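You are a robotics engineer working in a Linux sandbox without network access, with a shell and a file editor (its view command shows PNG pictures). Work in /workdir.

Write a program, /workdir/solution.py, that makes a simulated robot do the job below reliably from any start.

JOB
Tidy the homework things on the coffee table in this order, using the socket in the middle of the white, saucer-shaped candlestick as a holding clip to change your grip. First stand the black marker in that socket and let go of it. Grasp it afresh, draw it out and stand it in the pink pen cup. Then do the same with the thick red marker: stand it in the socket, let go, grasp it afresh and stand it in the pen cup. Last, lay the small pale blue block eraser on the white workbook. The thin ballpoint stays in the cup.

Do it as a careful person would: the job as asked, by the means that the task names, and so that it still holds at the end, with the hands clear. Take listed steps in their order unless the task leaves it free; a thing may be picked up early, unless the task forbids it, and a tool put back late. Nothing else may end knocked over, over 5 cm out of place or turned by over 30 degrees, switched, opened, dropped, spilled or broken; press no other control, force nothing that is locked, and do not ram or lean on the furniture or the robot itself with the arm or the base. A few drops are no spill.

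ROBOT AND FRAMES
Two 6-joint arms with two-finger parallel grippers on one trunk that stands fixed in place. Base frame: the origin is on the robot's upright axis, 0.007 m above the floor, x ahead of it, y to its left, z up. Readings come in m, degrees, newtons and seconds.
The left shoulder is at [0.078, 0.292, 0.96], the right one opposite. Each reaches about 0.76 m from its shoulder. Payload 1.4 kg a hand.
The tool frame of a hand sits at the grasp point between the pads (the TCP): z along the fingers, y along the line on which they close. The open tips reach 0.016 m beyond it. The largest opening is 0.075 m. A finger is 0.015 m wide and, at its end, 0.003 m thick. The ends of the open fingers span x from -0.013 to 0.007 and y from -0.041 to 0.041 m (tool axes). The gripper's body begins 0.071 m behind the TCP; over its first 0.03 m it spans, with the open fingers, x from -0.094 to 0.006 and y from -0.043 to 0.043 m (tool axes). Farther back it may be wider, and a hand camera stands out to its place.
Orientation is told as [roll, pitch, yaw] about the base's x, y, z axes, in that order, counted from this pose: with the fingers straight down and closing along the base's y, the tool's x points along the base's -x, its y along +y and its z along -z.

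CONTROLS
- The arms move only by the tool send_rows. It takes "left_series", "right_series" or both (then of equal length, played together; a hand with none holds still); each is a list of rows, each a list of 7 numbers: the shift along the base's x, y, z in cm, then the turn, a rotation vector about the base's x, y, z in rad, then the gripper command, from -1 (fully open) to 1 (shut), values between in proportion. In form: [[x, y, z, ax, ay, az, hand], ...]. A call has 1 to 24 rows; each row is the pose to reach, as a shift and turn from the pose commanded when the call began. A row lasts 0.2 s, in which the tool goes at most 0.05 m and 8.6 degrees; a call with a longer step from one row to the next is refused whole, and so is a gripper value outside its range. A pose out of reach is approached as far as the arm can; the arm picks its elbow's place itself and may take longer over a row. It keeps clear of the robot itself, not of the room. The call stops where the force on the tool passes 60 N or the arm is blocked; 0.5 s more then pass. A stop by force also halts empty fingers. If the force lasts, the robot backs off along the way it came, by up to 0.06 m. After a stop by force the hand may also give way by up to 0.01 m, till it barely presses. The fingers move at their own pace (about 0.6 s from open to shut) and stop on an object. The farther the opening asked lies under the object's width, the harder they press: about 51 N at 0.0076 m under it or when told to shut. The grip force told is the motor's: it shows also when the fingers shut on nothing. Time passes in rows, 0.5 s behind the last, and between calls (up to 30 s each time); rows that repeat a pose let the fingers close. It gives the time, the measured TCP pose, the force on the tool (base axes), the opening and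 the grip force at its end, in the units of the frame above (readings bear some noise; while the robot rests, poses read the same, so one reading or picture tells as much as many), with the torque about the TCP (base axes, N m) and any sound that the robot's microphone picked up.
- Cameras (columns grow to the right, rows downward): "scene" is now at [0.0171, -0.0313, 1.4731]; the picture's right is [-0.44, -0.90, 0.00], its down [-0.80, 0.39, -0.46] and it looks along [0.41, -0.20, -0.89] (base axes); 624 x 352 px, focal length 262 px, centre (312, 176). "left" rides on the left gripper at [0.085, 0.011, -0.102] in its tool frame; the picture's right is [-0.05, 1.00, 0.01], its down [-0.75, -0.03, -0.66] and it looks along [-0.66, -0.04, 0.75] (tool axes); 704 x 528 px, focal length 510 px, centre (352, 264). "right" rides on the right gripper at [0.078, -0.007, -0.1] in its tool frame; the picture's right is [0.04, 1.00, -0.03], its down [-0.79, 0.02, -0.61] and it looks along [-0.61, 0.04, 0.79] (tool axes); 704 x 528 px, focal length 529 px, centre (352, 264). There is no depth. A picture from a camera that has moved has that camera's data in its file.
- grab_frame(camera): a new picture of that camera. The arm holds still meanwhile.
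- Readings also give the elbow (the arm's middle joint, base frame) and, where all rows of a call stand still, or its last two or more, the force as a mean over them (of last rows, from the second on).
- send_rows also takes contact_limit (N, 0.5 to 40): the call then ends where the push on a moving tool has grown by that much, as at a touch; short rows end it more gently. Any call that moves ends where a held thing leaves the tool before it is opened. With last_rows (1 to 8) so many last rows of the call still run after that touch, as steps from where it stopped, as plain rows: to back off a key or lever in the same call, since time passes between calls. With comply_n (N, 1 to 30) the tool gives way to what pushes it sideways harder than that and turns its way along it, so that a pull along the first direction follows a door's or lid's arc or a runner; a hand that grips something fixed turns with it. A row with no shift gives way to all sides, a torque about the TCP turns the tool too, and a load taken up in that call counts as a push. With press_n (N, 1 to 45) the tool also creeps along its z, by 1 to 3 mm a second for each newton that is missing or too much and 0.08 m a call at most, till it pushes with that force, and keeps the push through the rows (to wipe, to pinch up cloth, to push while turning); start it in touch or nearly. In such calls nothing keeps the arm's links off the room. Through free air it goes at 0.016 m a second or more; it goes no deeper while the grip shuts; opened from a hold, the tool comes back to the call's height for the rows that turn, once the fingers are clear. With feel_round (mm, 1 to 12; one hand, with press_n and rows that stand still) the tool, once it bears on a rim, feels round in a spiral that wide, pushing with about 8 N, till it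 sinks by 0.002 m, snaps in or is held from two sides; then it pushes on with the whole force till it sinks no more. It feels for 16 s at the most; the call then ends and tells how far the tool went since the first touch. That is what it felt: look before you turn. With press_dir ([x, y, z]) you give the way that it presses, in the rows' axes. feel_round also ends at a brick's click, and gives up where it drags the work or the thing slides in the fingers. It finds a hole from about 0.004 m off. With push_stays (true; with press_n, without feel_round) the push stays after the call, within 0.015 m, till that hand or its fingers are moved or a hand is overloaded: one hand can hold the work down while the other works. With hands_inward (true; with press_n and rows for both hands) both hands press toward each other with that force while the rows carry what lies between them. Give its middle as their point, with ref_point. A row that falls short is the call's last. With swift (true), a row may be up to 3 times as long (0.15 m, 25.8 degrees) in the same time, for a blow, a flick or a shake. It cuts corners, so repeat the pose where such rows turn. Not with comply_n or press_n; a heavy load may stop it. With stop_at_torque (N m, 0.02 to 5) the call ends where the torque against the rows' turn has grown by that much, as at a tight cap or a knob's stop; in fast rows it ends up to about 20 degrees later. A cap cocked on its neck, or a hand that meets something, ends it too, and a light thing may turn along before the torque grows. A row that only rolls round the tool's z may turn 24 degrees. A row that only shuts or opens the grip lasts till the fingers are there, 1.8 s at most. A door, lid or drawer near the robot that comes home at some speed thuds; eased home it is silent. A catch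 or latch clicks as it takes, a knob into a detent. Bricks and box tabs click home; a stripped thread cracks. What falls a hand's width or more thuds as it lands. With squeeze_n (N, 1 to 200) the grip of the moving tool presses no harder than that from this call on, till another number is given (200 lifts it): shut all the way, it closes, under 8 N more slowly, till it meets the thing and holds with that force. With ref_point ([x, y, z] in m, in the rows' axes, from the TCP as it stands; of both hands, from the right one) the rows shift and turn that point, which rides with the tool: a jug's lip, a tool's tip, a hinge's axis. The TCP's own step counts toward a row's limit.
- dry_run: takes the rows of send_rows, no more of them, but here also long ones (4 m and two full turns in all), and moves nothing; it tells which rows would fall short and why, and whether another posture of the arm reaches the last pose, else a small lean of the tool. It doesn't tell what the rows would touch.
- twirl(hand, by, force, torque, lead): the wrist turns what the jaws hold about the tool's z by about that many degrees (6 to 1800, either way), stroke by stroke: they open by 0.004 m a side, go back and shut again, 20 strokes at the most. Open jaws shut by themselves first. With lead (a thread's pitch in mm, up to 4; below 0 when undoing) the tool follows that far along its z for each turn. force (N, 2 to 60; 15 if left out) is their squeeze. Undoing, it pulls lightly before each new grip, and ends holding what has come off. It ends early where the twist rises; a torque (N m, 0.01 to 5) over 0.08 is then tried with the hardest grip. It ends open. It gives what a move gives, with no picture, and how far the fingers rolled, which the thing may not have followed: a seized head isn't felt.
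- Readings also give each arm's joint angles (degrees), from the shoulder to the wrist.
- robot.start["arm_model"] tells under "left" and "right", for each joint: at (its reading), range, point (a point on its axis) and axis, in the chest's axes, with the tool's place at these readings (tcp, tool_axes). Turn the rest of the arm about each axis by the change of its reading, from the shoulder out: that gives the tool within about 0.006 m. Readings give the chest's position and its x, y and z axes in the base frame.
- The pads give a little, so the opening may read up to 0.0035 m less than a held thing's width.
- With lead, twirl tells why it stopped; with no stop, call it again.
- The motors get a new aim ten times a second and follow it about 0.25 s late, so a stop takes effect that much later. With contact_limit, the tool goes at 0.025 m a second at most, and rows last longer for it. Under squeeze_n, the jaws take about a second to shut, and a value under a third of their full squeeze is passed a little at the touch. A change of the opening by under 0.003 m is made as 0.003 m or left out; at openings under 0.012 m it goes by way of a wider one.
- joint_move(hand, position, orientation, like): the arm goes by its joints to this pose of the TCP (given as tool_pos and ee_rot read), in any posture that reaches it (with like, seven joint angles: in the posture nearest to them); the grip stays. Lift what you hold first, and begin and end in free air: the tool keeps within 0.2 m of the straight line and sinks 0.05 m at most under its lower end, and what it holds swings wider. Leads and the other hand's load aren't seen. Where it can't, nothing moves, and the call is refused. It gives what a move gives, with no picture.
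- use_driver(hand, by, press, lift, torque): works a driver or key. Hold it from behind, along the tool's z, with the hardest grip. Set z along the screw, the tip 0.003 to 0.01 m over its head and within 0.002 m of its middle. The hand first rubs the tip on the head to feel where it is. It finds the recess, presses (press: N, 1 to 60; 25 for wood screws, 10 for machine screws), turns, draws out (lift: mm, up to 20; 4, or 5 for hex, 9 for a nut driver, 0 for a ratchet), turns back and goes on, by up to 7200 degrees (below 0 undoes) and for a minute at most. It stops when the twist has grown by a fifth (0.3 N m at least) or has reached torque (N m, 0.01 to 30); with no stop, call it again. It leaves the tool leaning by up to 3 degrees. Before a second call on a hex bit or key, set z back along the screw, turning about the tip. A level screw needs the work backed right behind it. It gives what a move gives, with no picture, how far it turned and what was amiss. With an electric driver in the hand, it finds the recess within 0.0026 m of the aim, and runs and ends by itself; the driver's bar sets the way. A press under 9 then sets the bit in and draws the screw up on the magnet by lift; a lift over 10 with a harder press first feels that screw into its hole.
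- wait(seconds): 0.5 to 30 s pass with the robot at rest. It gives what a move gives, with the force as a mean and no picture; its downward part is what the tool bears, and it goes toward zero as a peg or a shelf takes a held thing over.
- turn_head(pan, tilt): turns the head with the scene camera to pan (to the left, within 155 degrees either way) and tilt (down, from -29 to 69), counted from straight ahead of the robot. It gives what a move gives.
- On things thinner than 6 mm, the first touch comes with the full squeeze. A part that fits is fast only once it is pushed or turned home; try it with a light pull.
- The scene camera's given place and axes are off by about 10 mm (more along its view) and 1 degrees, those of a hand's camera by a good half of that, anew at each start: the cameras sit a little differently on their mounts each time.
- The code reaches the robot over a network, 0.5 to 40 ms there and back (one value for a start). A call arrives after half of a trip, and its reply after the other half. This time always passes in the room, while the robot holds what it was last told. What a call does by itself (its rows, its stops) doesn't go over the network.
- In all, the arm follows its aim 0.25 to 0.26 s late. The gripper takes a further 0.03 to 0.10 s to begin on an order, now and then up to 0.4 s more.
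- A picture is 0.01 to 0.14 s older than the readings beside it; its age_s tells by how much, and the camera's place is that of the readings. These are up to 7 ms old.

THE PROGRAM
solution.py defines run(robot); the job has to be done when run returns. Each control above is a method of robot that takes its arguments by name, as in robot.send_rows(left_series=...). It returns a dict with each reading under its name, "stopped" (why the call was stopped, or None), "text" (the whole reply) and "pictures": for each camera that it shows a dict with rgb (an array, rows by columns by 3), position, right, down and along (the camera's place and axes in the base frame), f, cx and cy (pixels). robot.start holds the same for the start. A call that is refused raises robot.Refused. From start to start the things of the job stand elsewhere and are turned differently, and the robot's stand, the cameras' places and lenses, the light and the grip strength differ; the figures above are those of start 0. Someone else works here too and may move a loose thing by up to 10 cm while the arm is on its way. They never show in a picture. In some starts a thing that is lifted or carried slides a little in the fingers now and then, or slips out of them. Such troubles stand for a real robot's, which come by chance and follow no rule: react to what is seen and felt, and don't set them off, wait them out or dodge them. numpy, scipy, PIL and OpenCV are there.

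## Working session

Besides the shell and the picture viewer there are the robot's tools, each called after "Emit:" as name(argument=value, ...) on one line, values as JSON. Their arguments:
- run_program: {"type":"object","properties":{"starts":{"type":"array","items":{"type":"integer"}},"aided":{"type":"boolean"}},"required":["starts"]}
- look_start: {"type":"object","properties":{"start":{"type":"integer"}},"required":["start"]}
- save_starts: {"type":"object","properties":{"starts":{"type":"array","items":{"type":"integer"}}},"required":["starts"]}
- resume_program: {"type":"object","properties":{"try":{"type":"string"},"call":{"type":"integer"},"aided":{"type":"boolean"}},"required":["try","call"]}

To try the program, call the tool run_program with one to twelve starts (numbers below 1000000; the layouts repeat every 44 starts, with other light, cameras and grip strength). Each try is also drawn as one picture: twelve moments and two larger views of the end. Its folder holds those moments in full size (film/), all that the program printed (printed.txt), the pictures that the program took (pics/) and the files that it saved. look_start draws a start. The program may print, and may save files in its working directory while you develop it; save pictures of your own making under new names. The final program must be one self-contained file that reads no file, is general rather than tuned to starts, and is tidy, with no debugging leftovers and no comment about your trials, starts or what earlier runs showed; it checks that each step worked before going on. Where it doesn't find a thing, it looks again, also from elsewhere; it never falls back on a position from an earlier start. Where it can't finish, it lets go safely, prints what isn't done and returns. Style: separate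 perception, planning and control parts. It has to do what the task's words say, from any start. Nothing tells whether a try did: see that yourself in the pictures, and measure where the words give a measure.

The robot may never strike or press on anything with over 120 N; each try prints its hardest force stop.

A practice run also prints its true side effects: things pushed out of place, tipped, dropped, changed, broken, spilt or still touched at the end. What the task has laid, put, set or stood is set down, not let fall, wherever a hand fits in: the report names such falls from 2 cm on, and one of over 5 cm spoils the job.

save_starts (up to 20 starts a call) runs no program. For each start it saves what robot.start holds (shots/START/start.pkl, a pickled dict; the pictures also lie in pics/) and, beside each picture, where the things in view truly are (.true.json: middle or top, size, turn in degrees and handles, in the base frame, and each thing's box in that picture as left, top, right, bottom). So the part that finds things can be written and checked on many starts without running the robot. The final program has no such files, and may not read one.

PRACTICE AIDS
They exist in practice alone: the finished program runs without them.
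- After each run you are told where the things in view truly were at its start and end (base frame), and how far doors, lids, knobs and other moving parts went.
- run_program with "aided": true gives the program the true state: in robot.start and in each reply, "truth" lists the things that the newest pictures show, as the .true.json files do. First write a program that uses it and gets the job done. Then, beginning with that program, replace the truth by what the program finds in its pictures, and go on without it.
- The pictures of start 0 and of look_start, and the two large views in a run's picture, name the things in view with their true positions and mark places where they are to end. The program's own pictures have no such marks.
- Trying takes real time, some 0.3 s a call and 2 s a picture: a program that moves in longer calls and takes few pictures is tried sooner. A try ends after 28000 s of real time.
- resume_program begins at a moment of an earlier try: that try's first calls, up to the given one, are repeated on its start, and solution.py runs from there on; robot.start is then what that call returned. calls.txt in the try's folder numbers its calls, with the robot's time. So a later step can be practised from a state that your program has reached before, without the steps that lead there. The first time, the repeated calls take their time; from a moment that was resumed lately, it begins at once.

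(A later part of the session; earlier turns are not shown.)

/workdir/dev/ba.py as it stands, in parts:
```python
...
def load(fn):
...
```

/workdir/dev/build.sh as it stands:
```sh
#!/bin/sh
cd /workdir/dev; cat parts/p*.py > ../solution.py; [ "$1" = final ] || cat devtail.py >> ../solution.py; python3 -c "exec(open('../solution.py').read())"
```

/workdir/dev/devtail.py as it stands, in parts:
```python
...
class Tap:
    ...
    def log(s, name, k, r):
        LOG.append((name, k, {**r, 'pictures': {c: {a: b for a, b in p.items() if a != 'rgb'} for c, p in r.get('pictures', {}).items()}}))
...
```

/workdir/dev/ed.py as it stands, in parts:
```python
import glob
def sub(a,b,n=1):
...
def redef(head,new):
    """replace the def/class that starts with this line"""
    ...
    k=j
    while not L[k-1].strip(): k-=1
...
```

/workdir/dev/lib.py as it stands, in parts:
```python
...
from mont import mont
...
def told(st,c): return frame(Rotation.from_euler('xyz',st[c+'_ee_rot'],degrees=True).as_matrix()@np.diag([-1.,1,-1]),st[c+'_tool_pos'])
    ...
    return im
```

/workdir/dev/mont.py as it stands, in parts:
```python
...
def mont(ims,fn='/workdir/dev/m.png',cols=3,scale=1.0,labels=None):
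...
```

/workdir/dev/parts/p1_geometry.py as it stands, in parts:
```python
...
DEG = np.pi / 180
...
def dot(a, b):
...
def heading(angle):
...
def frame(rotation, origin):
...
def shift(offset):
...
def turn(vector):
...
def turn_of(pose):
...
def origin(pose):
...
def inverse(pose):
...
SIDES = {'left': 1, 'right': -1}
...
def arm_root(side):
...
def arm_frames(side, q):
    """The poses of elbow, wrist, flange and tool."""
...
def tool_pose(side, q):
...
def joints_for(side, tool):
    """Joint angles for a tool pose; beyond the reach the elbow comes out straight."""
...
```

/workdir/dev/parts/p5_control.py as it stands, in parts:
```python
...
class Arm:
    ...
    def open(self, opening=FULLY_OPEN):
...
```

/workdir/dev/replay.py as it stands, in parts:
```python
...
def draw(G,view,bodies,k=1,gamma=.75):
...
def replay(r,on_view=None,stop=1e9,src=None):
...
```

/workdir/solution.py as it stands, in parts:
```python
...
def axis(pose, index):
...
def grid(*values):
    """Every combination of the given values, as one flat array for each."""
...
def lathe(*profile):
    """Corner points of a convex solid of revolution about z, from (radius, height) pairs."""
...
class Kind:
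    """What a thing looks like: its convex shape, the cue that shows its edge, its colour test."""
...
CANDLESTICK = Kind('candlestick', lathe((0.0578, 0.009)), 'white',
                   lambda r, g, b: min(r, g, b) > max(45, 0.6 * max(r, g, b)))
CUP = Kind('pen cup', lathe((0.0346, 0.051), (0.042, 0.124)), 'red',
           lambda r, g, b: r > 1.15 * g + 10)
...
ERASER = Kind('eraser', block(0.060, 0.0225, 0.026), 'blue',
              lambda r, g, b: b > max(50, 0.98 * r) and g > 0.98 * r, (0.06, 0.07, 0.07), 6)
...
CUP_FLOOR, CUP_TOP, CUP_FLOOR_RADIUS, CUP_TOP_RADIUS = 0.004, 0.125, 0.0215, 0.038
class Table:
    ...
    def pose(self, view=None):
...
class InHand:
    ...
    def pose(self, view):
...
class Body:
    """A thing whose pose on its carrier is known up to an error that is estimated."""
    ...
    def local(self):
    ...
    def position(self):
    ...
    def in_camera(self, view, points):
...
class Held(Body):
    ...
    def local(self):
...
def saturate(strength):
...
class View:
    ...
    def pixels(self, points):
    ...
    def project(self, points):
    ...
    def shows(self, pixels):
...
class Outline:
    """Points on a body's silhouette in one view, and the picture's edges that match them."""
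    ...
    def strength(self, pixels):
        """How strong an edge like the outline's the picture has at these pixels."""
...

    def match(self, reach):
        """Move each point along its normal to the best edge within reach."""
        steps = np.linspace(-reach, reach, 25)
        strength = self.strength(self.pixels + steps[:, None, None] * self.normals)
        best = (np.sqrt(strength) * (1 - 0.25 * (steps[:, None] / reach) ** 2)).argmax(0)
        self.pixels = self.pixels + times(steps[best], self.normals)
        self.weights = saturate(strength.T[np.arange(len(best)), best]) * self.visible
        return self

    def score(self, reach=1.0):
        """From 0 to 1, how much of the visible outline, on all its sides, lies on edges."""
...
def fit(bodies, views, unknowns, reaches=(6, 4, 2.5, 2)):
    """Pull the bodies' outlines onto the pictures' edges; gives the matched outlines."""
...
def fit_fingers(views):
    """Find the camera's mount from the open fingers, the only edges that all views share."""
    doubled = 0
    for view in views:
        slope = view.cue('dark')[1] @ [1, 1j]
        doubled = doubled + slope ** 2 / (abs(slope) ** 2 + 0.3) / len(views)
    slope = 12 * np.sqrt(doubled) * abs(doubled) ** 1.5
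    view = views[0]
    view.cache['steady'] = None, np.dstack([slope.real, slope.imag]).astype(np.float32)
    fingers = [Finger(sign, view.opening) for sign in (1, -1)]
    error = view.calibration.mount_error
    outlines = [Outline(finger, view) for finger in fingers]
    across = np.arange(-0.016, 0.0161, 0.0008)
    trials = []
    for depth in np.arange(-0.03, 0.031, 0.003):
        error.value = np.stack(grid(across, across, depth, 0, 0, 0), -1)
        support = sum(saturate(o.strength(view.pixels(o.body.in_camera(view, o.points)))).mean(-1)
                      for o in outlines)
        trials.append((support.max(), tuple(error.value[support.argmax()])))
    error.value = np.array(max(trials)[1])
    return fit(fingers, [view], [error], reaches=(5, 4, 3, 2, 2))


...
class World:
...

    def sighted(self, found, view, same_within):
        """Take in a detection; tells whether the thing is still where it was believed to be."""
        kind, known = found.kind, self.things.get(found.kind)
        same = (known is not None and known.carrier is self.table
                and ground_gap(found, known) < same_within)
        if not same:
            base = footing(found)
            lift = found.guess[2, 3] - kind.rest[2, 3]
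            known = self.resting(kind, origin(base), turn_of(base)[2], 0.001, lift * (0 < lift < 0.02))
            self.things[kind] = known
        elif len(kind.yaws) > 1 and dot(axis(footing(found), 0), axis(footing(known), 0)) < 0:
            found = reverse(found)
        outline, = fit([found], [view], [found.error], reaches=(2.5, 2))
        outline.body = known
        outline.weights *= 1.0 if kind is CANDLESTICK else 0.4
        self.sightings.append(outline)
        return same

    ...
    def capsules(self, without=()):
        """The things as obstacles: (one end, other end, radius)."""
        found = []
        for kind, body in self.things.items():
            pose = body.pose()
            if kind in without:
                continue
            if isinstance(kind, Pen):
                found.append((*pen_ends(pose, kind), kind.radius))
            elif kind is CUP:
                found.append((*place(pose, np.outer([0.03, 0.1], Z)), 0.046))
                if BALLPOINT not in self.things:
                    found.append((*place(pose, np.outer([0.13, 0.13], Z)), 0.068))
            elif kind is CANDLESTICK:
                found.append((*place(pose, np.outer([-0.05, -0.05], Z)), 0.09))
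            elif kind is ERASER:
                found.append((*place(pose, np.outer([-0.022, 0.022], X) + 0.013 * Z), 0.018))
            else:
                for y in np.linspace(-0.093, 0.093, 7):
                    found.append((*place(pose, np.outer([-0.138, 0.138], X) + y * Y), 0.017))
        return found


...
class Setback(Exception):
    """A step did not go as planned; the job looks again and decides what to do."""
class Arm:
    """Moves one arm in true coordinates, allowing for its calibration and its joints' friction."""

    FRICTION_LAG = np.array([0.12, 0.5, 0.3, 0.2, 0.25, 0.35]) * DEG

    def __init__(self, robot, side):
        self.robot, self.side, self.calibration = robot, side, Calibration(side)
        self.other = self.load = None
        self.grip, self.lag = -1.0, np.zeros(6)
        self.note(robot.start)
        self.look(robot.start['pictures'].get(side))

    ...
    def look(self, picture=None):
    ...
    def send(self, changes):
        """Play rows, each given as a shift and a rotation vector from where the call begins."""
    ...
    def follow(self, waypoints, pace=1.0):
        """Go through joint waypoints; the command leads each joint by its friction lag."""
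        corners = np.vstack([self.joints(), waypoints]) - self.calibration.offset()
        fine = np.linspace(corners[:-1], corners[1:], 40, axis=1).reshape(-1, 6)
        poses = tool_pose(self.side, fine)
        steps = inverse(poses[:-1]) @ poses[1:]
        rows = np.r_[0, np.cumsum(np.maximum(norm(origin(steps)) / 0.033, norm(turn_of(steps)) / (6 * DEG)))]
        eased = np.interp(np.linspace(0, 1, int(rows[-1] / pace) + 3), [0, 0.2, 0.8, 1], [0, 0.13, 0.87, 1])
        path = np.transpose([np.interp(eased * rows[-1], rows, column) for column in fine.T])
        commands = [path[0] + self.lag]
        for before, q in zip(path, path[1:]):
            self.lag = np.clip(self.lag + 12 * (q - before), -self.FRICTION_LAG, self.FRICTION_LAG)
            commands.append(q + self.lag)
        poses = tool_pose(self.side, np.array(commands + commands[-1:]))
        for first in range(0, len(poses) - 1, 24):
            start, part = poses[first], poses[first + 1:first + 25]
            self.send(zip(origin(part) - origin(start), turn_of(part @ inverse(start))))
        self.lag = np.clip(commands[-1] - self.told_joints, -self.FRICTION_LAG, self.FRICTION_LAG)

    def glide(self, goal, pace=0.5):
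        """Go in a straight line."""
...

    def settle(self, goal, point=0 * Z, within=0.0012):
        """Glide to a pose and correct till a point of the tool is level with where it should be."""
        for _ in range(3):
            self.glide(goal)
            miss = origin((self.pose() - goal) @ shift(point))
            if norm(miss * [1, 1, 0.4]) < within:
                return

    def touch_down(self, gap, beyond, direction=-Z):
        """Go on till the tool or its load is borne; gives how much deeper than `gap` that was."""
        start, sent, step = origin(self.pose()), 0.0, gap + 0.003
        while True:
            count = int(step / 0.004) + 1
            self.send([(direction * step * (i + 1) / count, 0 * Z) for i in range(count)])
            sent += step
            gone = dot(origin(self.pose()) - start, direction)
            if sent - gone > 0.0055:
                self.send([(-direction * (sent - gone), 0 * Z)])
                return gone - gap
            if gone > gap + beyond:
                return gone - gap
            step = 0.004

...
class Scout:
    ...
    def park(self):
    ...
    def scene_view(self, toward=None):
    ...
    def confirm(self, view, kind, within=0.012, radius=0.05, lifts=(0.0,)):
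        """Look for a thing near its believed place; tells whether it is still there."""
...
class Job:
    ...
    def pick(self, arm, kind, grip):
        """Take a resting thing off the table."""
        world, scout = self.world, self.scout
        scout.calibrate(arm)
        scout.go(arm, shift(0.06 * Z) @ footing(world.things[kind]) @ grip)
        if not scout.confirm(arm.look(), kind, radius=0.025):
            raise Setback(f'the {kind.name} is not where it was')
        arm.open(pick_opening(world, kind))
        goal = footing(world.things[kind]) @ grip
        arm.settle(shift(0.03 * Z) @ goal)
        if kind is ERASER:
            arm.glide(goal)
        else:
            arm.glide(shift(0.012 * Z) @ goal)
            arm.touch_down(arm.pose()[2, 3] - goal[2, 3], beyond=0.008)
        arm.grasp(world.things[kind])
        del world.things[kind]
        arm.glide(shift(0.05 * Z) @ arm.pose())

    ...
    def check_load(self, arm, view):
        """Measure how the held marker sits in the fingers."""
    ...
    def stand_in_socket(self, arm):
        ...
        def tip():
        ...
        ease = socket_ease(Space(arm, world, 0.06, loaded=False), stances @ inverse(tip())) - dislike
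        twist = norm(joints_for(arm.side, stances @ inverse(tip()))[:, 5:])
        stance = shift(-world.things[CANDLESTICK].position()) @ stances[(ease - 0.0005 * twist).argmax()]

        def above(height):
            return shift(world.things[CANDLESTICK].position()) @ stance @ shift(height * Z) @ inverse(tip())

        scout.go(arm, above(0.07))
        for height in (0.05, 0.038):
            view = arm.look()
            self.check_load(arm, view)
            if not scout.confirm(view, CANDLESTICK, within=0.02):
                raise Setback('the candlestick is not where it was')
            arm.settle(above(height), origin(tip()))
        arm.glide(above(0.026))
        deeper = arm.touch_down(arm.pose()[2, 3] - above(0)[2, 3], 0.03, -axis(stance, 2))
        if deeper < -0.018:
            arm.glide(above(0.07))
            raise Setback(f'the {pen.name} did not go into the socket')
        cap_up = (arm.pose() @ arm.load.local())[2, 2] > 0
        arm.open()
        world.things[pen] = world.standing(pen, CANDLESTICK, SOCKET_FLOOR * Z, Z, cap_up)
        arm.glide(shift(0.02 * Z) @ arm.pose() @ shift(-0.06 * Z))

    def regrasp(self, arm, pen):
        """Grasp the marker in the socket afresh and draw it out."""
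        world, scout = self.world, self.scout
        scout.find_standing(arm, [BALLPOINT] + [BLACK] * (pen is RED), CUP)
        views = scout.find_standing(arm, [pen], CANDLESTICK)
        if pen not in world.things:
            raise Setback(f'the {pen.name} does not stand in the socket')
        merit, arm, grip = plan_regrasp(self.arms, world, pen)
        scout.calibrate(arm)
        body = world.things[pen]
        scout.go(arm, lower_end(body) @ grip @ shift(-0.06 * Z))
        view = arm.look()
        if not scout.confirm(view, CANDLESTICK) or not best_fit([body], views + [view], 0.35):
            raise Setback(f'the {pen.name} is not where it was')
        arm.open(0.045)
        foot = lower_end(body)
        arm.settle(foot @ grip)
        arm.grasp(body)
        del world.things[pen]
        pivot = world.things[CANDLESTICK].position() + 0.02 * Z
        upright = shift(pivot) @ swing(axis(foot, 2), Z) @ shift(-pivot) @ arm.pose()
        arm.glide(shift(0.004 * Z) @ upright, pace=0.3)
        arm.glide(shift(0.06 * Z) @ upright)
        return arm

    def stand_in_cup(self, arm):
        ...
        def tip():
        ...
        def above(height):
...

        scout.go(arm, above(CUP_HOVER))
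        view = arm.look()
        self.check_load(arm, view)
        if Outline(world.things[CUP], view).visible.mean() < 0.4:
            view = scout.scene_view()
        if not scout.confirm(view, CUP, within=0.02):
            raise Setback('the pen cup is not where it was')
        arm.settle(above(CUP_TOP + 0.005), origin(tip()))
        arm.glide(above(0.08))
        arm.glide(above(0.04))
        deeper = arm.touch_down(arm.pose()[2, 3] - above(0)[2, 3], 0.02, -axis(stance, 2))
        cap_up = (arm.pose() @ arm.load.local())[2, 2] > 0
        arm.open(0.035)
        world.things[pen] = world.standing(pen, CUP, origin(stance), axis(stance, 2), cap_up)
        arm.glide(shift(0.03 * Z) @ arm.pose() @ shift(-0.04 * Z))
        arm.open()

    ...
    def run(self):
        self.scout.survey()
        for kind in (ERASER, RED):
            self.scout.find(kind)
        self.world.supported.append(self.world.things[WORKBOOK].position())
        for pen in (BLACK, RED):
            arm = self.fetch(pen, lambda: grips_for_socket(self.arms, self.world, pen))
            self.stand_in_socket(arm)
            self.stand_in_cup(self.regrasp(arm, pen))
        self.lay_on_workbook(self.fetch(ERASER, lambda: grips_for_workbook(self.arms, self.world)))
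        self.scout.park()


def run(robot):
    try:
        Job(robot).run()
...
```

View /workdir/start0/pics/000_scene.png

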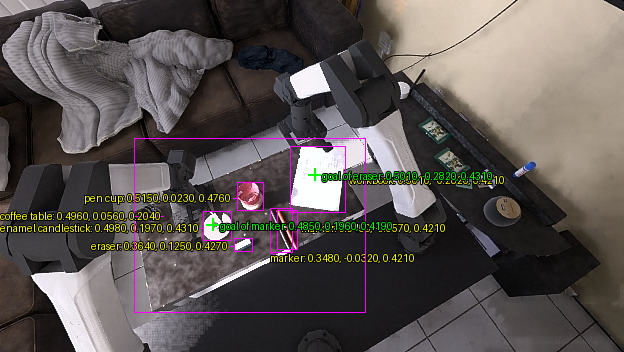

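```bash
cd /workdir/dev && export OMP_NUM_THREADS=1 && cat > t_lag.py <<'E'
from lib import *
def series(d,side):
    L=pickle.load(open(d+'/log.pkl','rb'));st=L[0][2];C=told(st,side);out=[]
    for i,(n,k,r) in enumerate(L):
        if n!='send_rows' or side+'_series' not in k: continue
        rows=np.array(k[side+'_series']);P=turn(rows[:,3:6])@frame(C[:3,:3],0*Z);P[:,:3,3]=C[:3,3]+rows[:,:3]/100
        qs=joints_for(side,np.r_[C[None],P]);C=P[-1]
        T=told(r,side);q=joints_for(side,T)
        J=np.array([np.r_[origin(tool_pose(side,q+1e-6*e))-origin(T),turn_of(tool_pose(side,q+1e-6*e)@inverse(T))]/1e-6 for e in np.eye(6)])
        tau=J@np.r_[r[side+'_contact_force'],r[side+'_ft_torque']]
        out.append((i,qs,q,tau,r))
    return out
if __name__=='__main__':
    np.set_printoptions(precision=2,suppress=True,linewidth=250,floatmode='fixed',sign=' ')
    for side in SIDES:
        print(side)
        for i,qs,q,tau,r in series(sys.argv[1],side):
            print('%3d'%i,'q',(q/DEG).round().astype(int),'dq',np.clip((qs[-1]-qs[0])/DEG,-9,9),'lag',(qs[-1]-q)/DEG,'tau',tau,'*' if 'reach' in r['text'] else '')
E
python3 t_lag.py ../runs/010_start16; python3 -c "
import pickle
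L=pickle.load(open('../runs/010_start16/log.pkl','rb'))
print(L[-2][2]['text'])"
```

```text
left
  2 q [  48   22  108   37    0    0] dq [ 9.00 -9.00  9.00 -2.05 -0.78  9.00] lag [ 0.23 -0.78 -0.11  0.48 -0.21  0.17] tau [-0.33 -0.35 -1.00 -0.62 -0.19 -0.10] 
  5 q [ -5  41  82  45 -31 -32] dq [-9.00  9.00 -9.00  7.47 -9.00 -9.00] lag [-0.30  0.86 -0.53 -0.18 -0.31 -0.69] tau [-0.42  0.26  1.22  0.81 -0.10  0.12] 
  7 q [-16  79  83 -18 -33 -98] dq [-9.00  9.00  1.04 -9.00 -1.54 -9.00] lag [-0.27  0.70 -0.51 -0.15 -0.34 -0.33] tau [ 0.53 -1.60 -0.37 -0.31 -0.40 -0.06] 
  9 q [   3   92   34   37  -69 -106] dq [ 9.00  9.00 -9.00  9.00 -9.00 -8.81] lag [ 0.17  0.90 -0.96  0.23 -0.77 -0.58] tau [-2.23 -0.22  0.68  0.39 -0.90  0.38] 
 11 q [-45  74  28  89  15 -35] dq [-9.00 -9.00 -5.23  9.00  9.00  9.00] lag [-0.28 -1.22 -0.23  0.42  0.38  0.32] tau [-0.35  0.52 -0.68 -1.31 -0.23 -0.17] 
 12 q [-45  74  28  89  15 -35] dq [ 0.00  0.00  0.00  0.00  0.00  0.00] lag [-0.28 -1.21 -0.29  0.47  0.39  0.33] tau [ 0.53  0.70  0.12 -0.36  0.14 -0.06] 
 14 q [-51  42 112  -2  47  85] dq [-5.15 -9.00  9.00 -9.00  9.00  9.00] lag [-0.06 -0.50  0.20 -0.76  0.53  0.44] tau [-0.08  0.58 -0.10 -0.04 -0.45 -0.01] 
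 16 q [-48 102  38  23  69  98] dq [ 2.94  9.00 -9.00  9.00  9.00  9.00] lag [ 0.12  1.01 -0.73 -0.01  0.50  0.32] tau [ 1.27 -0.50  0.50  0.30  1.00 -0.17] 
 18 q [-47 100  50  39  42  83] dq [ 1.05 -3.38  9.00  9.00 -9.00 -9.00] lag [ 0.23 -0.59  0.53 -0.28 -0.51 -0.16] tau [-0.14 -0.03 -0.42 -0.31 -0.13  0.10] 
 20 q [-60  84  48  41  26  95] dq [-9.00 -9.00 -2.76  2.57 -9.00  9.00] lag [-0.43 -0.72 -0.82  0.38 -0.22  0.13] tau [ 0.13  1.15  0.56  0.07 -0.20 -0.10] 
 22 q [-55  73  30  82  23  85] dq [ 5.67 -9.00 -9.00  9.00 -2.81 -9.00] lag [ 0.21 -0.71 -0.29 -0.13 -0.52 -0.37] tau [-0.41  0.70  0.42  0.07 -0.24 -0.02] 
 24 q [-55  99  37  39  28  83] dq [-1.06  9.00  7.98 -9.00  5.61 -1.83] lag [-0.34  0.80  0.39 -0.54  0.54 -0.39] tau [ 0.82 -0.31  0.26  0.36  0.41 -0.05] 
 26 q [-51  96  53   7  22 -43] dq [ 4.55 -4.41  9.00 -9.00 -6.95 -9.00] lag [ 0.29 -0.89  0.14 -0.25 -0.43 -0.12] tau [-0.08  0.35  0.25  0.11  0.02  0.06] 
 27 q [-51  96  54   6  21 -49] dq [ 0.23 -0.19  0.83 -1.70 -0.33 -6.64] lag [ 0.15 -1.02  0.30 -0.40 -0.27 -0.50] tau [-0.58  0.28 -0.81 -0.53 -0.27 -0.09] 
 29 q [-51  96  54   6  21 -49] dq [ 0.00  0.00  0.00  0.00  0.00  0.00] lag [ 0.13 -1.03  0.33 -0.39 -0.13 -0.35] tau [-0.59  0.02 -0.87 -0.54 -0.28 -0.10] 
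 30 q [-51 102  46   7  21 -50] dq [ 0.36  7.21 -8.75  1.75  1.05 -0.57] lag [ 0.11  0.77 -0.57  0.58  0.54 -0.13] tau [ 0.09 -0.23  0.77  0.52  0.13  0.09] 
 31 q [-51 103  44   8  22 -50] dq [-0.17  0.89 -1.03  1.09  0.42  0.70] lag [ 0.04  0.63 -0.24  0.51  0.28  0.28] tau [ 0.25 -0.27  0.67  0.49  0.18  0.09] 
 32 q [-51 108  38  10  22 -50] dq [ 0.17  4.90 -6.49  1.60 -0.51 -0.70] lag [ 0.21  0.47 -0.02  0.28 -0.11 -0.24] tau [ 0.25  0.65  1.22  0.78  0.17  0.11] 
 33 q [-51 111  32  11  22 -50] dq [ 0.00  4.46 -6.45  1.99  0.00  0.00] lag [ 0.17  1.16 -0.51  0.49 -0.07 -0.29] tau [-0.21 -0.72  0.55  0.59  0.10  0.14] 
 34 q [-51 113  29  13  22 -50] dq [ 0.00  1.39 -2.11  0.72  0.00  0.00] lag [ 0.22  1.44  0.08 -0.21 -0.22 -0.26] tau [-0.03 -1.18  0.31  0.59  0.24  0.17] 
 35 q [-51 111  32  10  22 -50] dq [ 0.00 -2.62  3.93 -1.31  0.00  0.00] lag [ 0.14 -0.09  0.85  1.68 -0.20 -0.33] tau [-0.32 -0.86 -1.92 -1.30 -0.39 -0.28] 
 36 q [-51 111  32  10  22 -50] dq [ 0.00  0.00  0.00  0.00  0.00  0.00] lag [ 0.16 -0.15  0.96  1.37 -0.16 -0.10] tau [ 0.01 -2.63 -2.16 -1.15  0.02 -0.08] 
 37 q [-51  98  51   7  22 -50] dq [-0.00 -9.00  9.00 -4.24 -0.00 -0.00] lag [ 0.17 -1.03  0.07 -0.21 -0.21 -0.18] tau [ 0.06  0.72  0.64  0.32  0.03  0.04] 
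 38 q [-33  72  67  34  48  94] dq [ 9.00 -9.00  9.00  9.00  9.00  9.00] lag [-0.07  0.97 -0.43 -0.67  0.61  0.55] tau [ 0.84 -0.22  0.86  0.59  0.53 -0.14] 
 39 q [-34  91  48  26  54 111] dq [-1.30  9.00 -9.00 -7.79  6.40  9.00] lag [-0.33  0.93 -0.58 -0.69  0.86  0.40] tau [ 1.27 -0.27  0.73  0.45  0.83 -0.22] 
 41 q [-35  98  41  27  54 110] dq [-0.63  7.12 -7.71  1.24 -0.66 -1.23] lag [-0.24  1.08 -0.78 -0.34  0.28 -0.03] tau [ 1.28  0.00  0.76  0.45  0.78 -0.22] 
 43 q [-35 101  37  28  53 110] dq [ 0.27  2.63 -3.48  1.38 -0.90  0.44] lag [-0.07  0.81 -0.60  0.01 -0.30  0.12] tau [ 1.25 -0.10  0.76  0.50  0.96 -0.23] 
 44 q [-35 101  37  28  53 110] dq [ 0.03 -1.01  0.63  0.11 -0.57 -0.70] lag [-0.06 -0.11 -0.36  0.34 -0.35 -0.49] tau [ 0.56  0.03  0.42  0.25  0.50 -0.10] 
 45 q [-35 101  37  28  53 110] dq [ 0.01 -0.20 -0.60  0.35 -0.05 -0.16] lag [-0.04 -0.41 -0.43  0.35 -0.35 -0.50] tau [ 0.10  0.64  0.15 -0.01 -0.29  0.09] 
 46 q [-35 104  32  29  53 110] dq [ 0.02  4.04 -4.38  1.06 -0.01 -0.01] lag [ 0.00  0.89 -0.30  0.20 -0.39  0.09] tau [ 1.50 -0.15  0.73  0.51  1.10 -0.29] 
 47 q [-35 116  10  35  57 109] dq [ 0.00  9.00 -9.00  7.64  0.00  0.00] lag [ 0.21  2.44  0.93  1.95 -4.86  0.59] tau [ 0.41 -3.72 -1.58 -0.04  2.05 -0.33] 
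 48 q [-34 106  31  28  55 110] dq [ 0.00 -9.00  9.00 -7.48  0.00  0.00] lag [-0.24 -0.34  0.50  1.78 -2.78 -0.14] tau [-2.05 -0.10 -1.19 -0.78 -1.39  0.36] 
 49 q [-35  93  46  29  50 110] dq [-0.39 -9.00  9.00 -0.72 -2.44  0.59] lag [-0.28 -0.90  0.44  0.18 -0.23  0.29] tau [-1.02 -0.11 -0.99 -0.62 -0.71  0.18] 
right
  1 q [-48  22 108  38   0  -1] dq [-9.00 -9.00  9.00 -7.00  0.66 -9.00] lag [ 0.27 -0.62  0.03 -0.11  0.09  0.42] tau [ 0.02 -0.37 -1.30 -0.83  0.01  0.00] 
t: 78.0
left_tool_pos: [0.5612, 0.1514, 0.5792]
left_ee_rot: [-1.9, 56.5, -137.1]
left_contact_force: [6.3, -6.0, -6.7]
left_ft_torque: [0.06, -0.08, 0.02]
left_gripper_width: 0.0124
left_grip_force: 51.2
left_joint angles: [34.3, 105.6, 0.0, 44.8, 14.3, 145.1, -109.8]
left_elbow: [0.2859, 0.1451, 0.8891]
right_tool_pos: [0.2705, -0.5372, 0.7969]
right_ee_rot: [0.0, -11.7, -47.6]
right_contact_force: [1.6, -1.9, -0.5]
right_ft_torque: [-0.01, 0.02, 0.0]
right_gripper_width: 0.075
right_grip_force: 0.1
right_joint angles: [-48.4, 22.1, 0.0, 122.1, 24.1, 89.8, -0.8]
right_elbow: [0.139, -0.3891, 1.205]
left joints allow a turn about the tool's z of: [0.0, -40.0]
chest position: [0.0, 0.0001, 0.9601]
chest axes: [[1.0, 0.0, 0.0001], [0.0, 1.0, 0.0], [-0.0001, 0.0, 1.0]]
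head pan, tilt: [-0.1, 66.1]
```

```bash
cd /workdir/dev && export OMP_NUM_THREADS=1 && cat > t_lag2.py <<'E'
from t_lag import *
from scipy.optimize import least_squares
np.set_printoptions(precision=2,suppress=True,linewidth=250,floatmode='fixed',sign=' ')
D=[]
for d in sorted(glob.glob('../runs/*')):
    if not os.path.exists(d+'/log.pkl'): continue
    L=pickle.load(open(d+'/log.pkl','rb'))
    for side in SIDES:
        try: C=told(L[0][2],side)
        except Exception as e: print(d,e);continue
        S=[]
        for n,k,r in L:
            if n=='joint_move': break
            if n!='send_rows' or not k.get(side+'_series'): continue
            if r['stopped'] or 'reach' in r['text'] or 'leant' in r['text'] or len(k)>2: break
            rows=np.array(k[side+'_series']);P=turn(rows[:,3:6])@frame(C[:3,:3],0*Z);P[:,:3,3]=C[:3,3]+rows[:,:3]/100
            S.append((np.r_[C[None],P],told(r,side)));C=P[-1]
        if len(S)>8: D.append((d,side,S))
def lever(side,q):
    e,w,f,t=arm_frames(side,q);h=heading(q[...,0]);r=lambda p:dot(p-arm_root(side),h)
    hand=origin(t@shift([-.044,0,-.11]))
    return r(hand),r(hand)-r(origin(e))
for d,side,S in D:
    def res(p,show=False):
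        lag=np.zeros(6);R=[];s=np.zeros(6)
        for P,T in S:
            P2=P.copy();P2[:,:3,3]+=p[:3]/1000;P2=P2@turn(p[3:6]*DEG)
            qs=joints_for(side,P2)
            for a,b in zip(qs,qs[1:]):
                w=abs(p[6:12]).copy();l=lever(side,b);w[1]+=p[12]*(l[0]-.45);lag=np.clip(lag+(b-a)/DEG,-w,w)
            Q=tool_pose(side,qs[-1]-lag*DEG)
            R.append(np.r_[(origin(Q)-origin(T))*1000,turn_of(Q@inverse(T))*250])
        return np.array(R) if show else np.ravel(R)
    o=least_squares(res,np.r_[np.zeros(6),.2,.8,.4,.4,.4,.3,0],loss='cauchy',f_scale=1.5,max_nfev=15)
    print(d[8:],side,len(S),'off',o.x[:6],'w',o.x[6:],'med',np.median(abs(res(o.x,1)),0))
E
time python3 t_lag2.py
```

```text
../runs/005_start0 tuple index out of range
../runs/005_start0 tuple index out of range
../runs/006_start16 tuple index out of range
../runs/006_start16 tuple index out of range
../runs/006_start2 tuple index out of range
../runs/006_start2 tuple index out of range
../runs/006_start23 tuple index out of range
../runs/006_start23 tuple index out of range
../runs/007_start0 'left_ee_rot'
../runs/007_start0 'right_ee_rot'
../runs/008_start0 tuple index out of range
../runs/008_start0 tuple index out of range
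009_start4 left 15 off [ 0.18 -0.13  0.13  0.04 -0.05  0.03] w [ 0.20  0.58  0.00 -0.02  0.38  0.23  0.67] med [ 0.63  0.87  0.77  0.44  0.70  0.34]
010_start16 left 33 off [-0.57  0.95 -1.12  0.06 -0.04  0.04] w [ 0.23  0.82  0.37  0.38  0.44  0.27  1.88] med [ 0.78  0.61  1.00  0.83  1.12  0.45]
010_start23 right 13 off [-0.37 -0.52 -0.48 -0.04  0.06  0.03] w [ 0.23  0.65 -0.00 -0.24  0.42  0.35  0.32] med [ 0.55  0.35  0.18  0.58  0.82  0.51]
010_start4 left 26 off [ 0.06  0.04 -0.26  0.00 -0.07 -0.06] w [ 0.18  0.68 -0.09  0.00  0.36  0.20  1.94] med [ 0.63  0.37  0.61  0.55  0.63  0.41]
real	0m15.953s
user	0m15.699s
sys	0m0.227s
```

```bash
cd /workdir/dev && export OMP_NUM_THREADS=1 && cat mont.py; cat ../runs/010_start16/trace.txt | tail -12; cat ../runs/010_start4/trace.txt | tail -8; ls ../runs/010_start16/pics | tail -4;  ls ../runs/010_start4/pics | tail -4
```

```text
import numpy as np,cv2,sys
def mont(ims,fn='/workdir/dev/m.png',cols=3,scale=1.0,labels=None):
    ims=[cv2.resize(np.ascontiguousarray(i),None,fx=scale,fy=scale,interpolation=cv2.INTER_AREA if scale<1 else cv2.INTER_CUBIC) for i in ims]
    h=max(i.shape[0] for i in ims);w=max(i.shape[1] for i in ims)
    W=np.zeros((h*((len(ims)+cols-1)//cols),w*min(cols,len(ims)),3),np.uint8)
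    for k,i in enumerate(ims):
        if i.ndim==2:i=np.dstack([i]*3)
        W[h*(k//cols):h*(k//cols)+i.shape[0],w*(k%cols):w*(k%cols)+i.shape[1]]=i
        cv2.putText(W,str(labels[k] if labels else k),(w*(k%cols)+3,h*(k//cols)+14),0,.5,(255,255,0),1)
    cv2.imwrite(fn,W[...,::-1])
if __name__=='__main__':
    mont([cv2.imread(f)[...,::-1] for f in sys.argv[3:]],cols=int(sys.argv[1]),scale=float(sys.argv[2]),labels=[f.split('/')[-1][:-4] for f in sys.argv[3:]])
 28   confirm(black marker) -> True
 28    detect(red marker 0.0300) -> red marker:0.72
 32   touch_down(left 0.0112) -> -0.0007
 35   grasp(left black marker:-1.00)
 37 stand_in_socket(left) !! the black marker did not go into the socket
 40  check_load(left)
 40  confirm(candlestick) -> True
 40   detect(candlestick 0.0500 0.0000) -> candlestick:0.65
 42  check_load(left)
 42  confirm(candlestick) -> True
 42   detect(candlestick 0.0500 0.0000) -> candlestick:0.68
 46  touch_down(left 0.0304 0.0300) -> -0.0290
 27   confirm(black marker) -> True
 27    detect(red marker 0.0300) -> red marker:0.68
 32   touch_down(left 0.0118) -> 0.0021
 36   grasp(left black marker:-1.00)
 38 stand_in_socket(left) !! the candlestick is not where it was
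 41  check_load(left)
 41  confirm(candlestick) -> False
 41   detect(candlestick 0.0500 0.0000) -> None
050_left.json
050_left.png
052_left.json
052_left.png
034_left.json
034_left.png
052_left.json
052_left.png
```

```bash
cd /workdir/dev && export OMP_NUM_THREADS=1 && python3 t_lag.py ../runs/010_start4 | cut -c1-122; python3 t_lag.py ../runs/010_start23 | cut -c1-122; python3 mont.py 3 0.8 ../runs/010_start16/pics/05*_left.png ../runs/010_start4/pics/052_left.png
```

```text
left
  2 q [  48   22  108   38    0    0] dq [ 9.00 -9.00  9.00 -8.14 -0.56  9.00] lag [ 0.12 -0.78  0.58 -0.10 -0.21  0.15] t
  5 q [ 15  46  84  53 -31  -7] dq [-9.00  9.00 -9.00  9.00 -9.00 -7.33] lag [-0.09  0.61 -0.26  0.02 -0.50 -0.40] tau [-0
  7 q [-37  25 121  22  27  34] dq [-9.00 -9.00  9.00 -9.00  9.00  9.00] lag [-0.24 -0.40  0.30 -0.44  0.55  0.31] tau [-0
  9 q [-55  87  87 -29  56 111] dq [-9.00  9.00 -9.00 -9.00  9.00  9.00] lag [-0.20  0.67 -0.00 -1.03  0.50  0.83] tau [ 0
 11 q [-42  74  33  89  45  27] dq [ 9.00 -9.00 -9.00  9.00 -9.00 -9.00] lag [ 0.26 -0.44 -0.85  0.87 -0.42 -0.42] tau [-0
 13 q [ -3  91  36  64 -31 -57] dq [ 9.00  9.00  4.17 -9.00 -9.00 -9.00] lag [ 0.04  0.64  0.05 -0.00 -0.30 -0.10] tau [ 0
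 14 q [ 14  99  37  52 -64 -94] dq [ 9.00  7.82  1.49 -9.00 -9.00 -9.00] lag [ 0.20  0.40  0.11 -0.09 -0.51 -0.55] tau [-1
 16 q [ -6  79 106 -38 -36 -97] dq [-9.00 -9.00  9.00 -9.00  9.00 -2.53] lag [-0.20 -0.54  0.22 -0.93  0.35 -0.03] tau [ 0
 18 q [-24  81  81   8 -24 -91] dq [-9.00  3.18 -9.00  9.00  9.00  6.08] lag [-0.15  0.75 -0.54  0.42  0.39  0.41] tau [-0
 20 q [ -40   82   71   14  -13 -109] dq [-9.00  0.79 -9.00  4.92  9.00 -9.00] lag [-0.28  0.65 -0.11  0.11  0.31 -0.15] t
 22 q [-27  74  70  44 -42 -88] dq [ 9.00 -8.48 -0.90  9.00 -9.00  9.00] lag [ 0.27  0.62 -0.14  0.08 -0.48 -0.01] tau [-0
 24 q [-39  86  57  25 -26 -83] dq [-9.00  9.00 -9.00 -9.00  9.00  4.99] lag [-0.13  0.67 -0.21  0.33  0.32  0.27] tau [ 0
 26 q [-53  92  53  19  22 -50] dq [-9.00  6.01 -3.64 -6.50  9.00  9.00] lag [-0.26  0.73  0.09 -0.22  0.50  0.09] tau [ 0
 28 q [-53  92  53  19  22 -50] dq [ 0.00  0.00  0.00  0.00  0.00  0.00] lag [-0.13  0.71 -0.12  0.09  0.17  0.19] tau [-0
 29 q [-53  99  45  20  22 -51] dq [ 0.45  7.08 -8.56  1.85 -0.64 -0.78] lag [ 0.16  0.67 -0.34  0.43 -0.29 -0.10] tau [ 0
 30 q [-53  99  45  20  22 -51] dq [ 0.04 -1.00  0.61 -0.40  0.50  0.70] lag [ 0.12 -0.28  0.25  0.04  0.12  0.43] tau [-0
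 31 q [-53  99  46  20  22 -50] dq [-0.24 -0.06  0.44 -0.09 -0.50  0.04] lag [ 0.07 -0.36 -0.08  0.10 -0.25  0.23] tau [ 0
 32 q [-53 104  39  22  22 -51] dq [ 0.24  5.65 -6.63  1.69  0.50 -0.70] lag [ 0.15  0.53 -0.06 -0.00  0.07 -0.19] tau [ 0
 33 q [-53 108  33  24  22 -51] dq [ 0.00  4.33 -5.96  1.63  0.00  0.00] lag [ 0.15  0.55  0.38 -0.47  0.07 -0.19] tau [ 0
 34 q [-53 109  31  26  22 -51] dq [ 0.00  1.28 -1.84  0.57  0.00  0.00] lag [ 0.19  0.96  0.75 -2.00  0.00 -0.16] tau [-0
 35 q [-53 110  29  28  22 -50] dq [ 0.00  1.34 -1.97  0.64  0.00  0.00] lag [ 0.17  1.58  0.73 -3.21  0.03 -0.32] tau [-0
 36 q [-53 108  33  24  22 -51] dq [ 0.00 -2.88  4.19 -1.31  0.00  0.00] lag [ 0.14  0.21  0.87 -0.56 -0.00 -0.22] tau [ 0
 37 q [-53 108  33  24  22 -51] dq [ 0.00  0.00  0.00  0.00  0.00  0.00] lag [ 0.13  0.21  0.81 -0.41 -0.06 -0.08] tau [-0
 38 q [-53  96  50  20  22 -51] dq [-0.00 -9.00  9.00 -3.61 -0.00 -0.00] lag [ 0.12 -1.15  0.57 -0.16 -0.02 -0.18] tau [-0
 39 q [  3  82  59  19 -62 -97] dq [ 9.00 -9.00  7.65 -0.47 -9.00 -9.00] lag [ 0.21  0.92 -0.20  0.15 -0.62 -0.20] tau [-0
 40 q [   6   88   61   22  -62 -100] dq [ 3.60  5.54  2.55  2.51 -0.10 -3.45] lag [ 0.30  0.79 -0.10  0.18 -0.66 -0.19] t
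right
  1 q [-48  22 108  38   0   0] dq [-9.00 -9.00  9.00 -9.00 -0.67 -7.99] lag [-0.24 -0.41 -0.03 -0.26  0.01 -0.17] tau [ 0
left
  1 q [  48   22  108   38    0    0] dq [ 9.00 -9.00  9.00 -9.00 -0.68  9.00] lag [ 0.16 -0.67  0.46 -0.39 -0.34  0.29] t
right
  2 q [-48  22 108  38   0   0] dq [-9.00 -9.00  9.00  1.03  0.90  9.00] lag [-0.14 -0.71  0.23 -0.02  0.27  0.24] tau [ 0
  5 q [  2  25 110  40  18  -9] dq [ 9.00  4.26  1.86  1.90  9.00 -9.00] lag [ 0.44  0.50 -0.06  0.14  0.32 -0.14] tau [-0
  7 q [  4  76 117 -58  43  87] dq [ 1.98  9.00  7.45 -9.00  9.00  9.00] lag [ 0.39  0.61  0.25 -1.10  0.10  0.63] tau [-0
  9 q [ 48  62  44  89  -6 100] dq [ 9.00 -9.00 -9.00  9.00 -9.00  9.00] lag [ 0.32 -0.57 -0.40  0.28 -0.55  0.47] tau [ 0
 11 q [-19  86  35  90  49  42] dq [-9.00  9.00 -8.07  0.82  9.00 -9.00] lag [-0.19  0.28  0.73 -0.44  0.74 -0.37] tau [ 0
 13 q [ 27  77  37  77  -7 -32] dq [ 9.00 -8.72  1.98 -9.00 -9.00 -9.00] lag [ 0.13  0.08  0.76 -0.91 -0.33 -0.45] tau [ 0
 14 q [ 62  94  41  53 -64 -98] dq [ 9.00  9.00  3.47 -9.00 -9.00 -9.00] lag [ 0.27  0.61  0.13 -0.59 -0.71 -0.60] tau [-0
 16 q [  51   83  107  -47  -50 -112] dq [-9.00 -9.00  9.00 -9.00  9.00 -9.00] lag [-0.08 -0.73 -0.09 -0.11  0.40  0.13] t
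 18 q [ 59  73  94  -1 -20 -82] dq [ 8.26 -9.00 -9.00  9.00  9.00  9.00] lag [ 0.14 -0.70 -0.19  0.40  0.39  0.25] tau [-0
 20 q [ 55  92  93  14 -38 -65] dq [-4.96  9.00 -0.03  9.00 -9.00  9.00] lag [-0.05  0.55  0.18  0.02 -0.62  0.51] tau [ 0
 22 q [ 34  33 105  65 -17 -13] dq [-9.00 -9.00  9.00  9.00  9.00  9.00] lag [-0.13 -0.89  0.39  0.05  0.52  0.36] tau [ 0
 24 q [ 36  77 106  -3 -20 -76] dq [ 2.45  9.00  0.37 -9.00 -3.91 -9.00] lag [ 0.26  0.74  0.02 -0.53 -0.40 -0.48] tau [-0
 26 q [ 13  94 121 -64  -6  12] dq [-9.00  9.00  9.00 -9.00  9.00  9.00] lag [ 0.15  0.42  0.01 -0.20 -0.14  0.69] tau [ 0
```

View /workdir/dev/m.png

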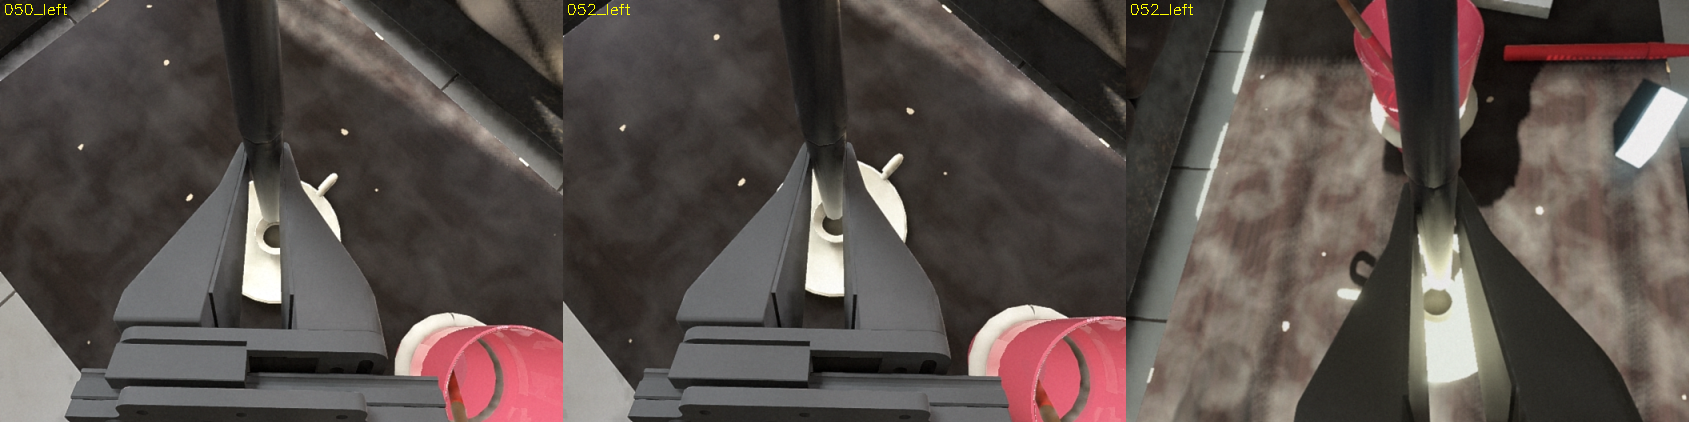

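```bash
cd /workdir/dev && export OMP_NUM_THREADS=1 && cat > t_noise.py <<'E'
from lib import *
np.set_printoptions(precision=2,suppress=True,linewidth=250,floatmode='fixed',sign=' ')
for d in ['010_start4','010_start16','010_start23']:
    L=pickle.load(open('../runs/'+d+'/log.pkl','rb'));M=[];E=[]
    for n,k,r in L:
        if 'left_ee_rot' in r: last=r
        if n=='grab_frame' and k['camera']!='scene':
            s=k['camera'];p=r['pictures'][s];C=frame(Rotation.from_matrix(np.transpose([p[k] for k in ('right','down','along')])).as_matrix(),p['position'])
            m=inverse(told(last,s))@C;M.append(m)
            q=joints_for(s,told(last,s));E.append((origin(arm_frames(s,q)[0])-last[s+'_elbow'])*1000)
    M=np.array(M);print(d,len(M),'mount pos sd',origin(M).std(0)*1000,'tcp in cam sd',origin(inverse(M)).std(0)*1000,'rot sd',turn_of(M@inverse(M[0])).std(0)/DEG,'elbow',np.mean(E,0),np.std(E,0))
print(p)
E
python3 t_noise.py
```

```text
010_start4 12 mount pos sd [ 0.12  0.15  0.14] tcp in cam sd [ 0.20  0.18  0.14] rot sd [ 0.05  0.03  0.04] elbow [-0.02 -0.01  0.01] [ 0.20  0.24  0.31]
010_start16 13 mount pos sd [ 0.15  0.13  0.21] tcp in cam sd [ 0.14  0.17  0.17] rot sd [ 0.03  0.03  0.02] elbow [ 0.09  0.14 -0.20] [ 0.38  0.31  0.36]
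010_start23 11 mount pos sd [ 0.08  0.14  0.15] tcp in cam sd [ 0.25  0.15  0.13] rot sd [ 0.08  0.06  0.05] elbow [ 0.08  0.03 -0.14] [ 0.33  0.23  0.38]
{'position': array([ 0.15, -0.26,  0.55]), 'right': array([-0.06,  1.00, -0.04]), 'down': array([ 0.35,  0.06,  0.94]), 'along': array([ 0.94,  0.04, -0.35]), 'f': 461.7, 'cx': 352.0, 'cy': 264.0, 'age_s': 0.041}
```

```bash
cd /workdir/dev && export OMP_NUM_THREADS=1 && python3 - <<'E'
from ed import *
sub("""CUP = Kind('pen cup',""","""SOCKET = Kind('socket', lathe((0.0105, 0.031)), 'dark', lambda r, g, b: True)
CUP = Kind('pen cup',""")
sub("""    def sighted(self, found""",'''    def detect_socket(self, view):
        """Find the candlestick near its believed place by its hole, where little else of it shows."""
        known = self.things[CANDLESTICK]
        found = Body(CANDLESTICK, self.table, known.local(), [0.01, 0.01, 0, 0, 0, 0])
        parts = [found, Body(SOCKET, found, np.eye(4), np.zeros(6))]
        outlines = [Outline(part, view) for part in parts]
        offsets = np.arange(-0.016, 0.0161, 0.0008)
        found.error.value = np.stack(grid(offsets, offsets, 0, 0, 0, 0), -1)
        support = sum(weight * outline.support(3).mean(-1) for weight, outline in zip((2, 1), outlines))
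        found.error.value = found.error.value[support.argmax()]
        fit(parts, [view], [found.error], reaches=(3, 2, 2))
        rim, hole = (Outline(part, view) for part in parts)
        rim_agrees = rim.visible.sum() < 6 or rim.support()[rim.visible].mean() > 0.35
        return found if rim.score() > 0.5 or rim_agrees and hole.score() > 0.35 else None

    def sighted(self, found''')
sub("""    def match(self, reach):""",'''    def support(self, faint=1.0):
        """From 0 to 1, how well each point lies on an edge, with the unknowns as they are now."""
        return saturate(self.strength(self.view.pixels(self.body.in_camera(self.view, self.points))) / faint)

    def match(self, reach):''')
sub("""        support = sum(saturate(o.strength(view.pixels(o.body.in_camera(view, o.points)))).mean(-1)
                      for o in outlines)
""","""        support = sum(outline.support().mean(-1) for outline in outlines)
""")
sub("[0.12, 0.5, 0.3, 0.2, 0.25, 0.35]","[0.19, 0.72, 0.22, 0.25, 0.36, 0.26]")
sub("""        self.lag = np.clip(commands[-1] - self.told_joints, -self.FRICTION_LAG, self.FRICTION_LAG)
""","")
redef("    def settle(",'''
    def approach(self, goal, way, gaps):
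        """Go to a pose by stops at these distances before it; no joint that bears weight reverses."""
        for gap in gaps:
            if dot(origin(goal) - origin(self.pose()), way) > gap + 0.001:
                self.glide(shift(-gap * way) @ goal)
''')
redef("    def touch_down(",'''
    def touch_down(self, goal, beyond, way=-Z, step=0.005):
        """Go on till the tool or its load is borne; gives how far beyond the goal that was."""
        def depth():
            return dot(origin(self.pose()) - origin(goal), way)

        pressed = 0.0
        while pressed < 0.005 and depth() < beyond:
            before = depth()
            self.send([(way * step / 2, 0 * Z), (way * step, 0 * Z)])
            pressed = max(0.0, pressed + step - (depth() - before) - 0.0004)
        reached = depth()
        self.send([(-way * pressed, 0 * Z)])
        return reached
''')
sub("""        arm.settle(shift(0.03 * Z) @ goal)
        if kind is ERASER:
            arm.glide(goal)
        else:
            arm.glide(shift(0.012 * Z) @ goal)
            arm.touch_down(arm.pose()[2, 3] - goal[2, 3], beyond=0.008)
""","""        if kind is ERASER:
            arm.approach(goal, -Z, (0.04, 0.027, 0))
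        else:
            arm.approach(goal, -Z, (0.035, 0.022, 0.007))
            arm.touch_down(goal, beyond=0.008)
""")
sub("""        arm.glide(shift(0.012 * Z) @ goal)
        arm.touch_down(arm.pose()[2, 3] - goal[2, 3], beyond=0.02)
""","""        arm.approach(goal, -Z, (0.03, 0.012))
        arm.touch_down(goal, beyond=0.02)
""")
sub("""        for height in (0.05, 0.038):
            view = arm.look()
            self.check_load(arm, view)
            if not scout.confirm(view, CANDLESTICK, within=0.02):
                raise Setback('the candlestick is not where it was')
            arm.settle(above(height), origin(tip()))
        arm.glide(above(0.026))
        deeper = arm.touch_down(arm.pose()[2, 3] - above(0)[2, 3], 0.03, -axis(stance, 2))
""","""        for gaps in ((0.052, 0.044), (0.039, 0.035)):
            view = arm.look()
            self.check_load(arm, view)
            socket = world.detect_socket(view)
            if not socket:
                raise Setback('the candlestick is not where it was')
            arm.approach(above(0), -axis(stance, 2), gaps)
        arm.look()
        deeper = arm.touch_down(above(0), 0.03, -axis(stance, 2))
        arm.look()
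""")
sub("""            return shift(world.things[CANDLESTICK].position()) @ stance @ shift(height * Z) @ inverse(tip())

""","""            return shift(socket.position()) @ stance @ shift(height * Z) @ inverse(tip())

        socket = world.things[CANDLESTICK]
""")
sub("arm.settle(foot @ grip)","arm.approach(foot @ grip, axis(foot @ grip, 2), (0.03, 0))")
sub("""        arm.settle(above(CUP_TOP + 0.005), origin(tip()))
        arm.glide(above(0.08))
        arm.glide(above(0.04))
        deeper = arm.touch_down(arm.pose()[2, 3] - above(0)[2, 3], 0.02, -axis(stance, 2))
""","""        arm.approach(above(0), -axis(stance, 2), (CUP_TOP + 0.008, CUP_TOP - 0.005))
        deeper = arm.touch_down(above(0), 0.02, -axis(stance, 2), step=0.009)
""")
sub("""        self.scout.park()


def run""","""        self.scout.park()
        self.scout.scene_view()


def run""")
E
./build.sh && cat > t_sock.py <<'E'
from replay import *
ims=[]
for r,stop in (('010_start4',41),('010_start16',40)):
    G,J,F,V=replay(r,stop=stop)
    H={};exec(open('../solution.py').read(),H);G['Outline'].support=H['Outline'].support
    import types,inspect
    G['SOCKET']=G['Kind']('socket',G['lathe']((0.0105, 0.031)),'dark',None)
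    f=types.FunctionType(H['World'].detect_socket.__code__,G);v=V[stop];t=__import__('time').time();b=f(J.world,v);print(b and b.error.value*1000,__import__('time').time()-t)
    h=G['Body'](G['SOCKET'],b,np.eye(4),np.zeros(6));print(G['Outline'](h,v).score(),G['Outline'](b,v).score())
    im=draw(G,v,[b,h,J.arms['left'].load],k=4,gamma=1.2);u=(v.project(b.position()[None])[0]*4).astype(int);ims.append(im[u[1]-400:u[1]+400,u[0]-250:u[0]+250])
mont(ims,cols=2,scale=.7)
E
python3 t_sock.py
```

```text
[ 1.6  2.1 -0.  -0.  -0.  -0. ] 0.04025864601135254
0.5846686781977531 0.0
[-0.1 -0.3 -0.   0.  -0.   0. ] 0.04204392433166504
0.5582345890771013 0.6527768064513761
```

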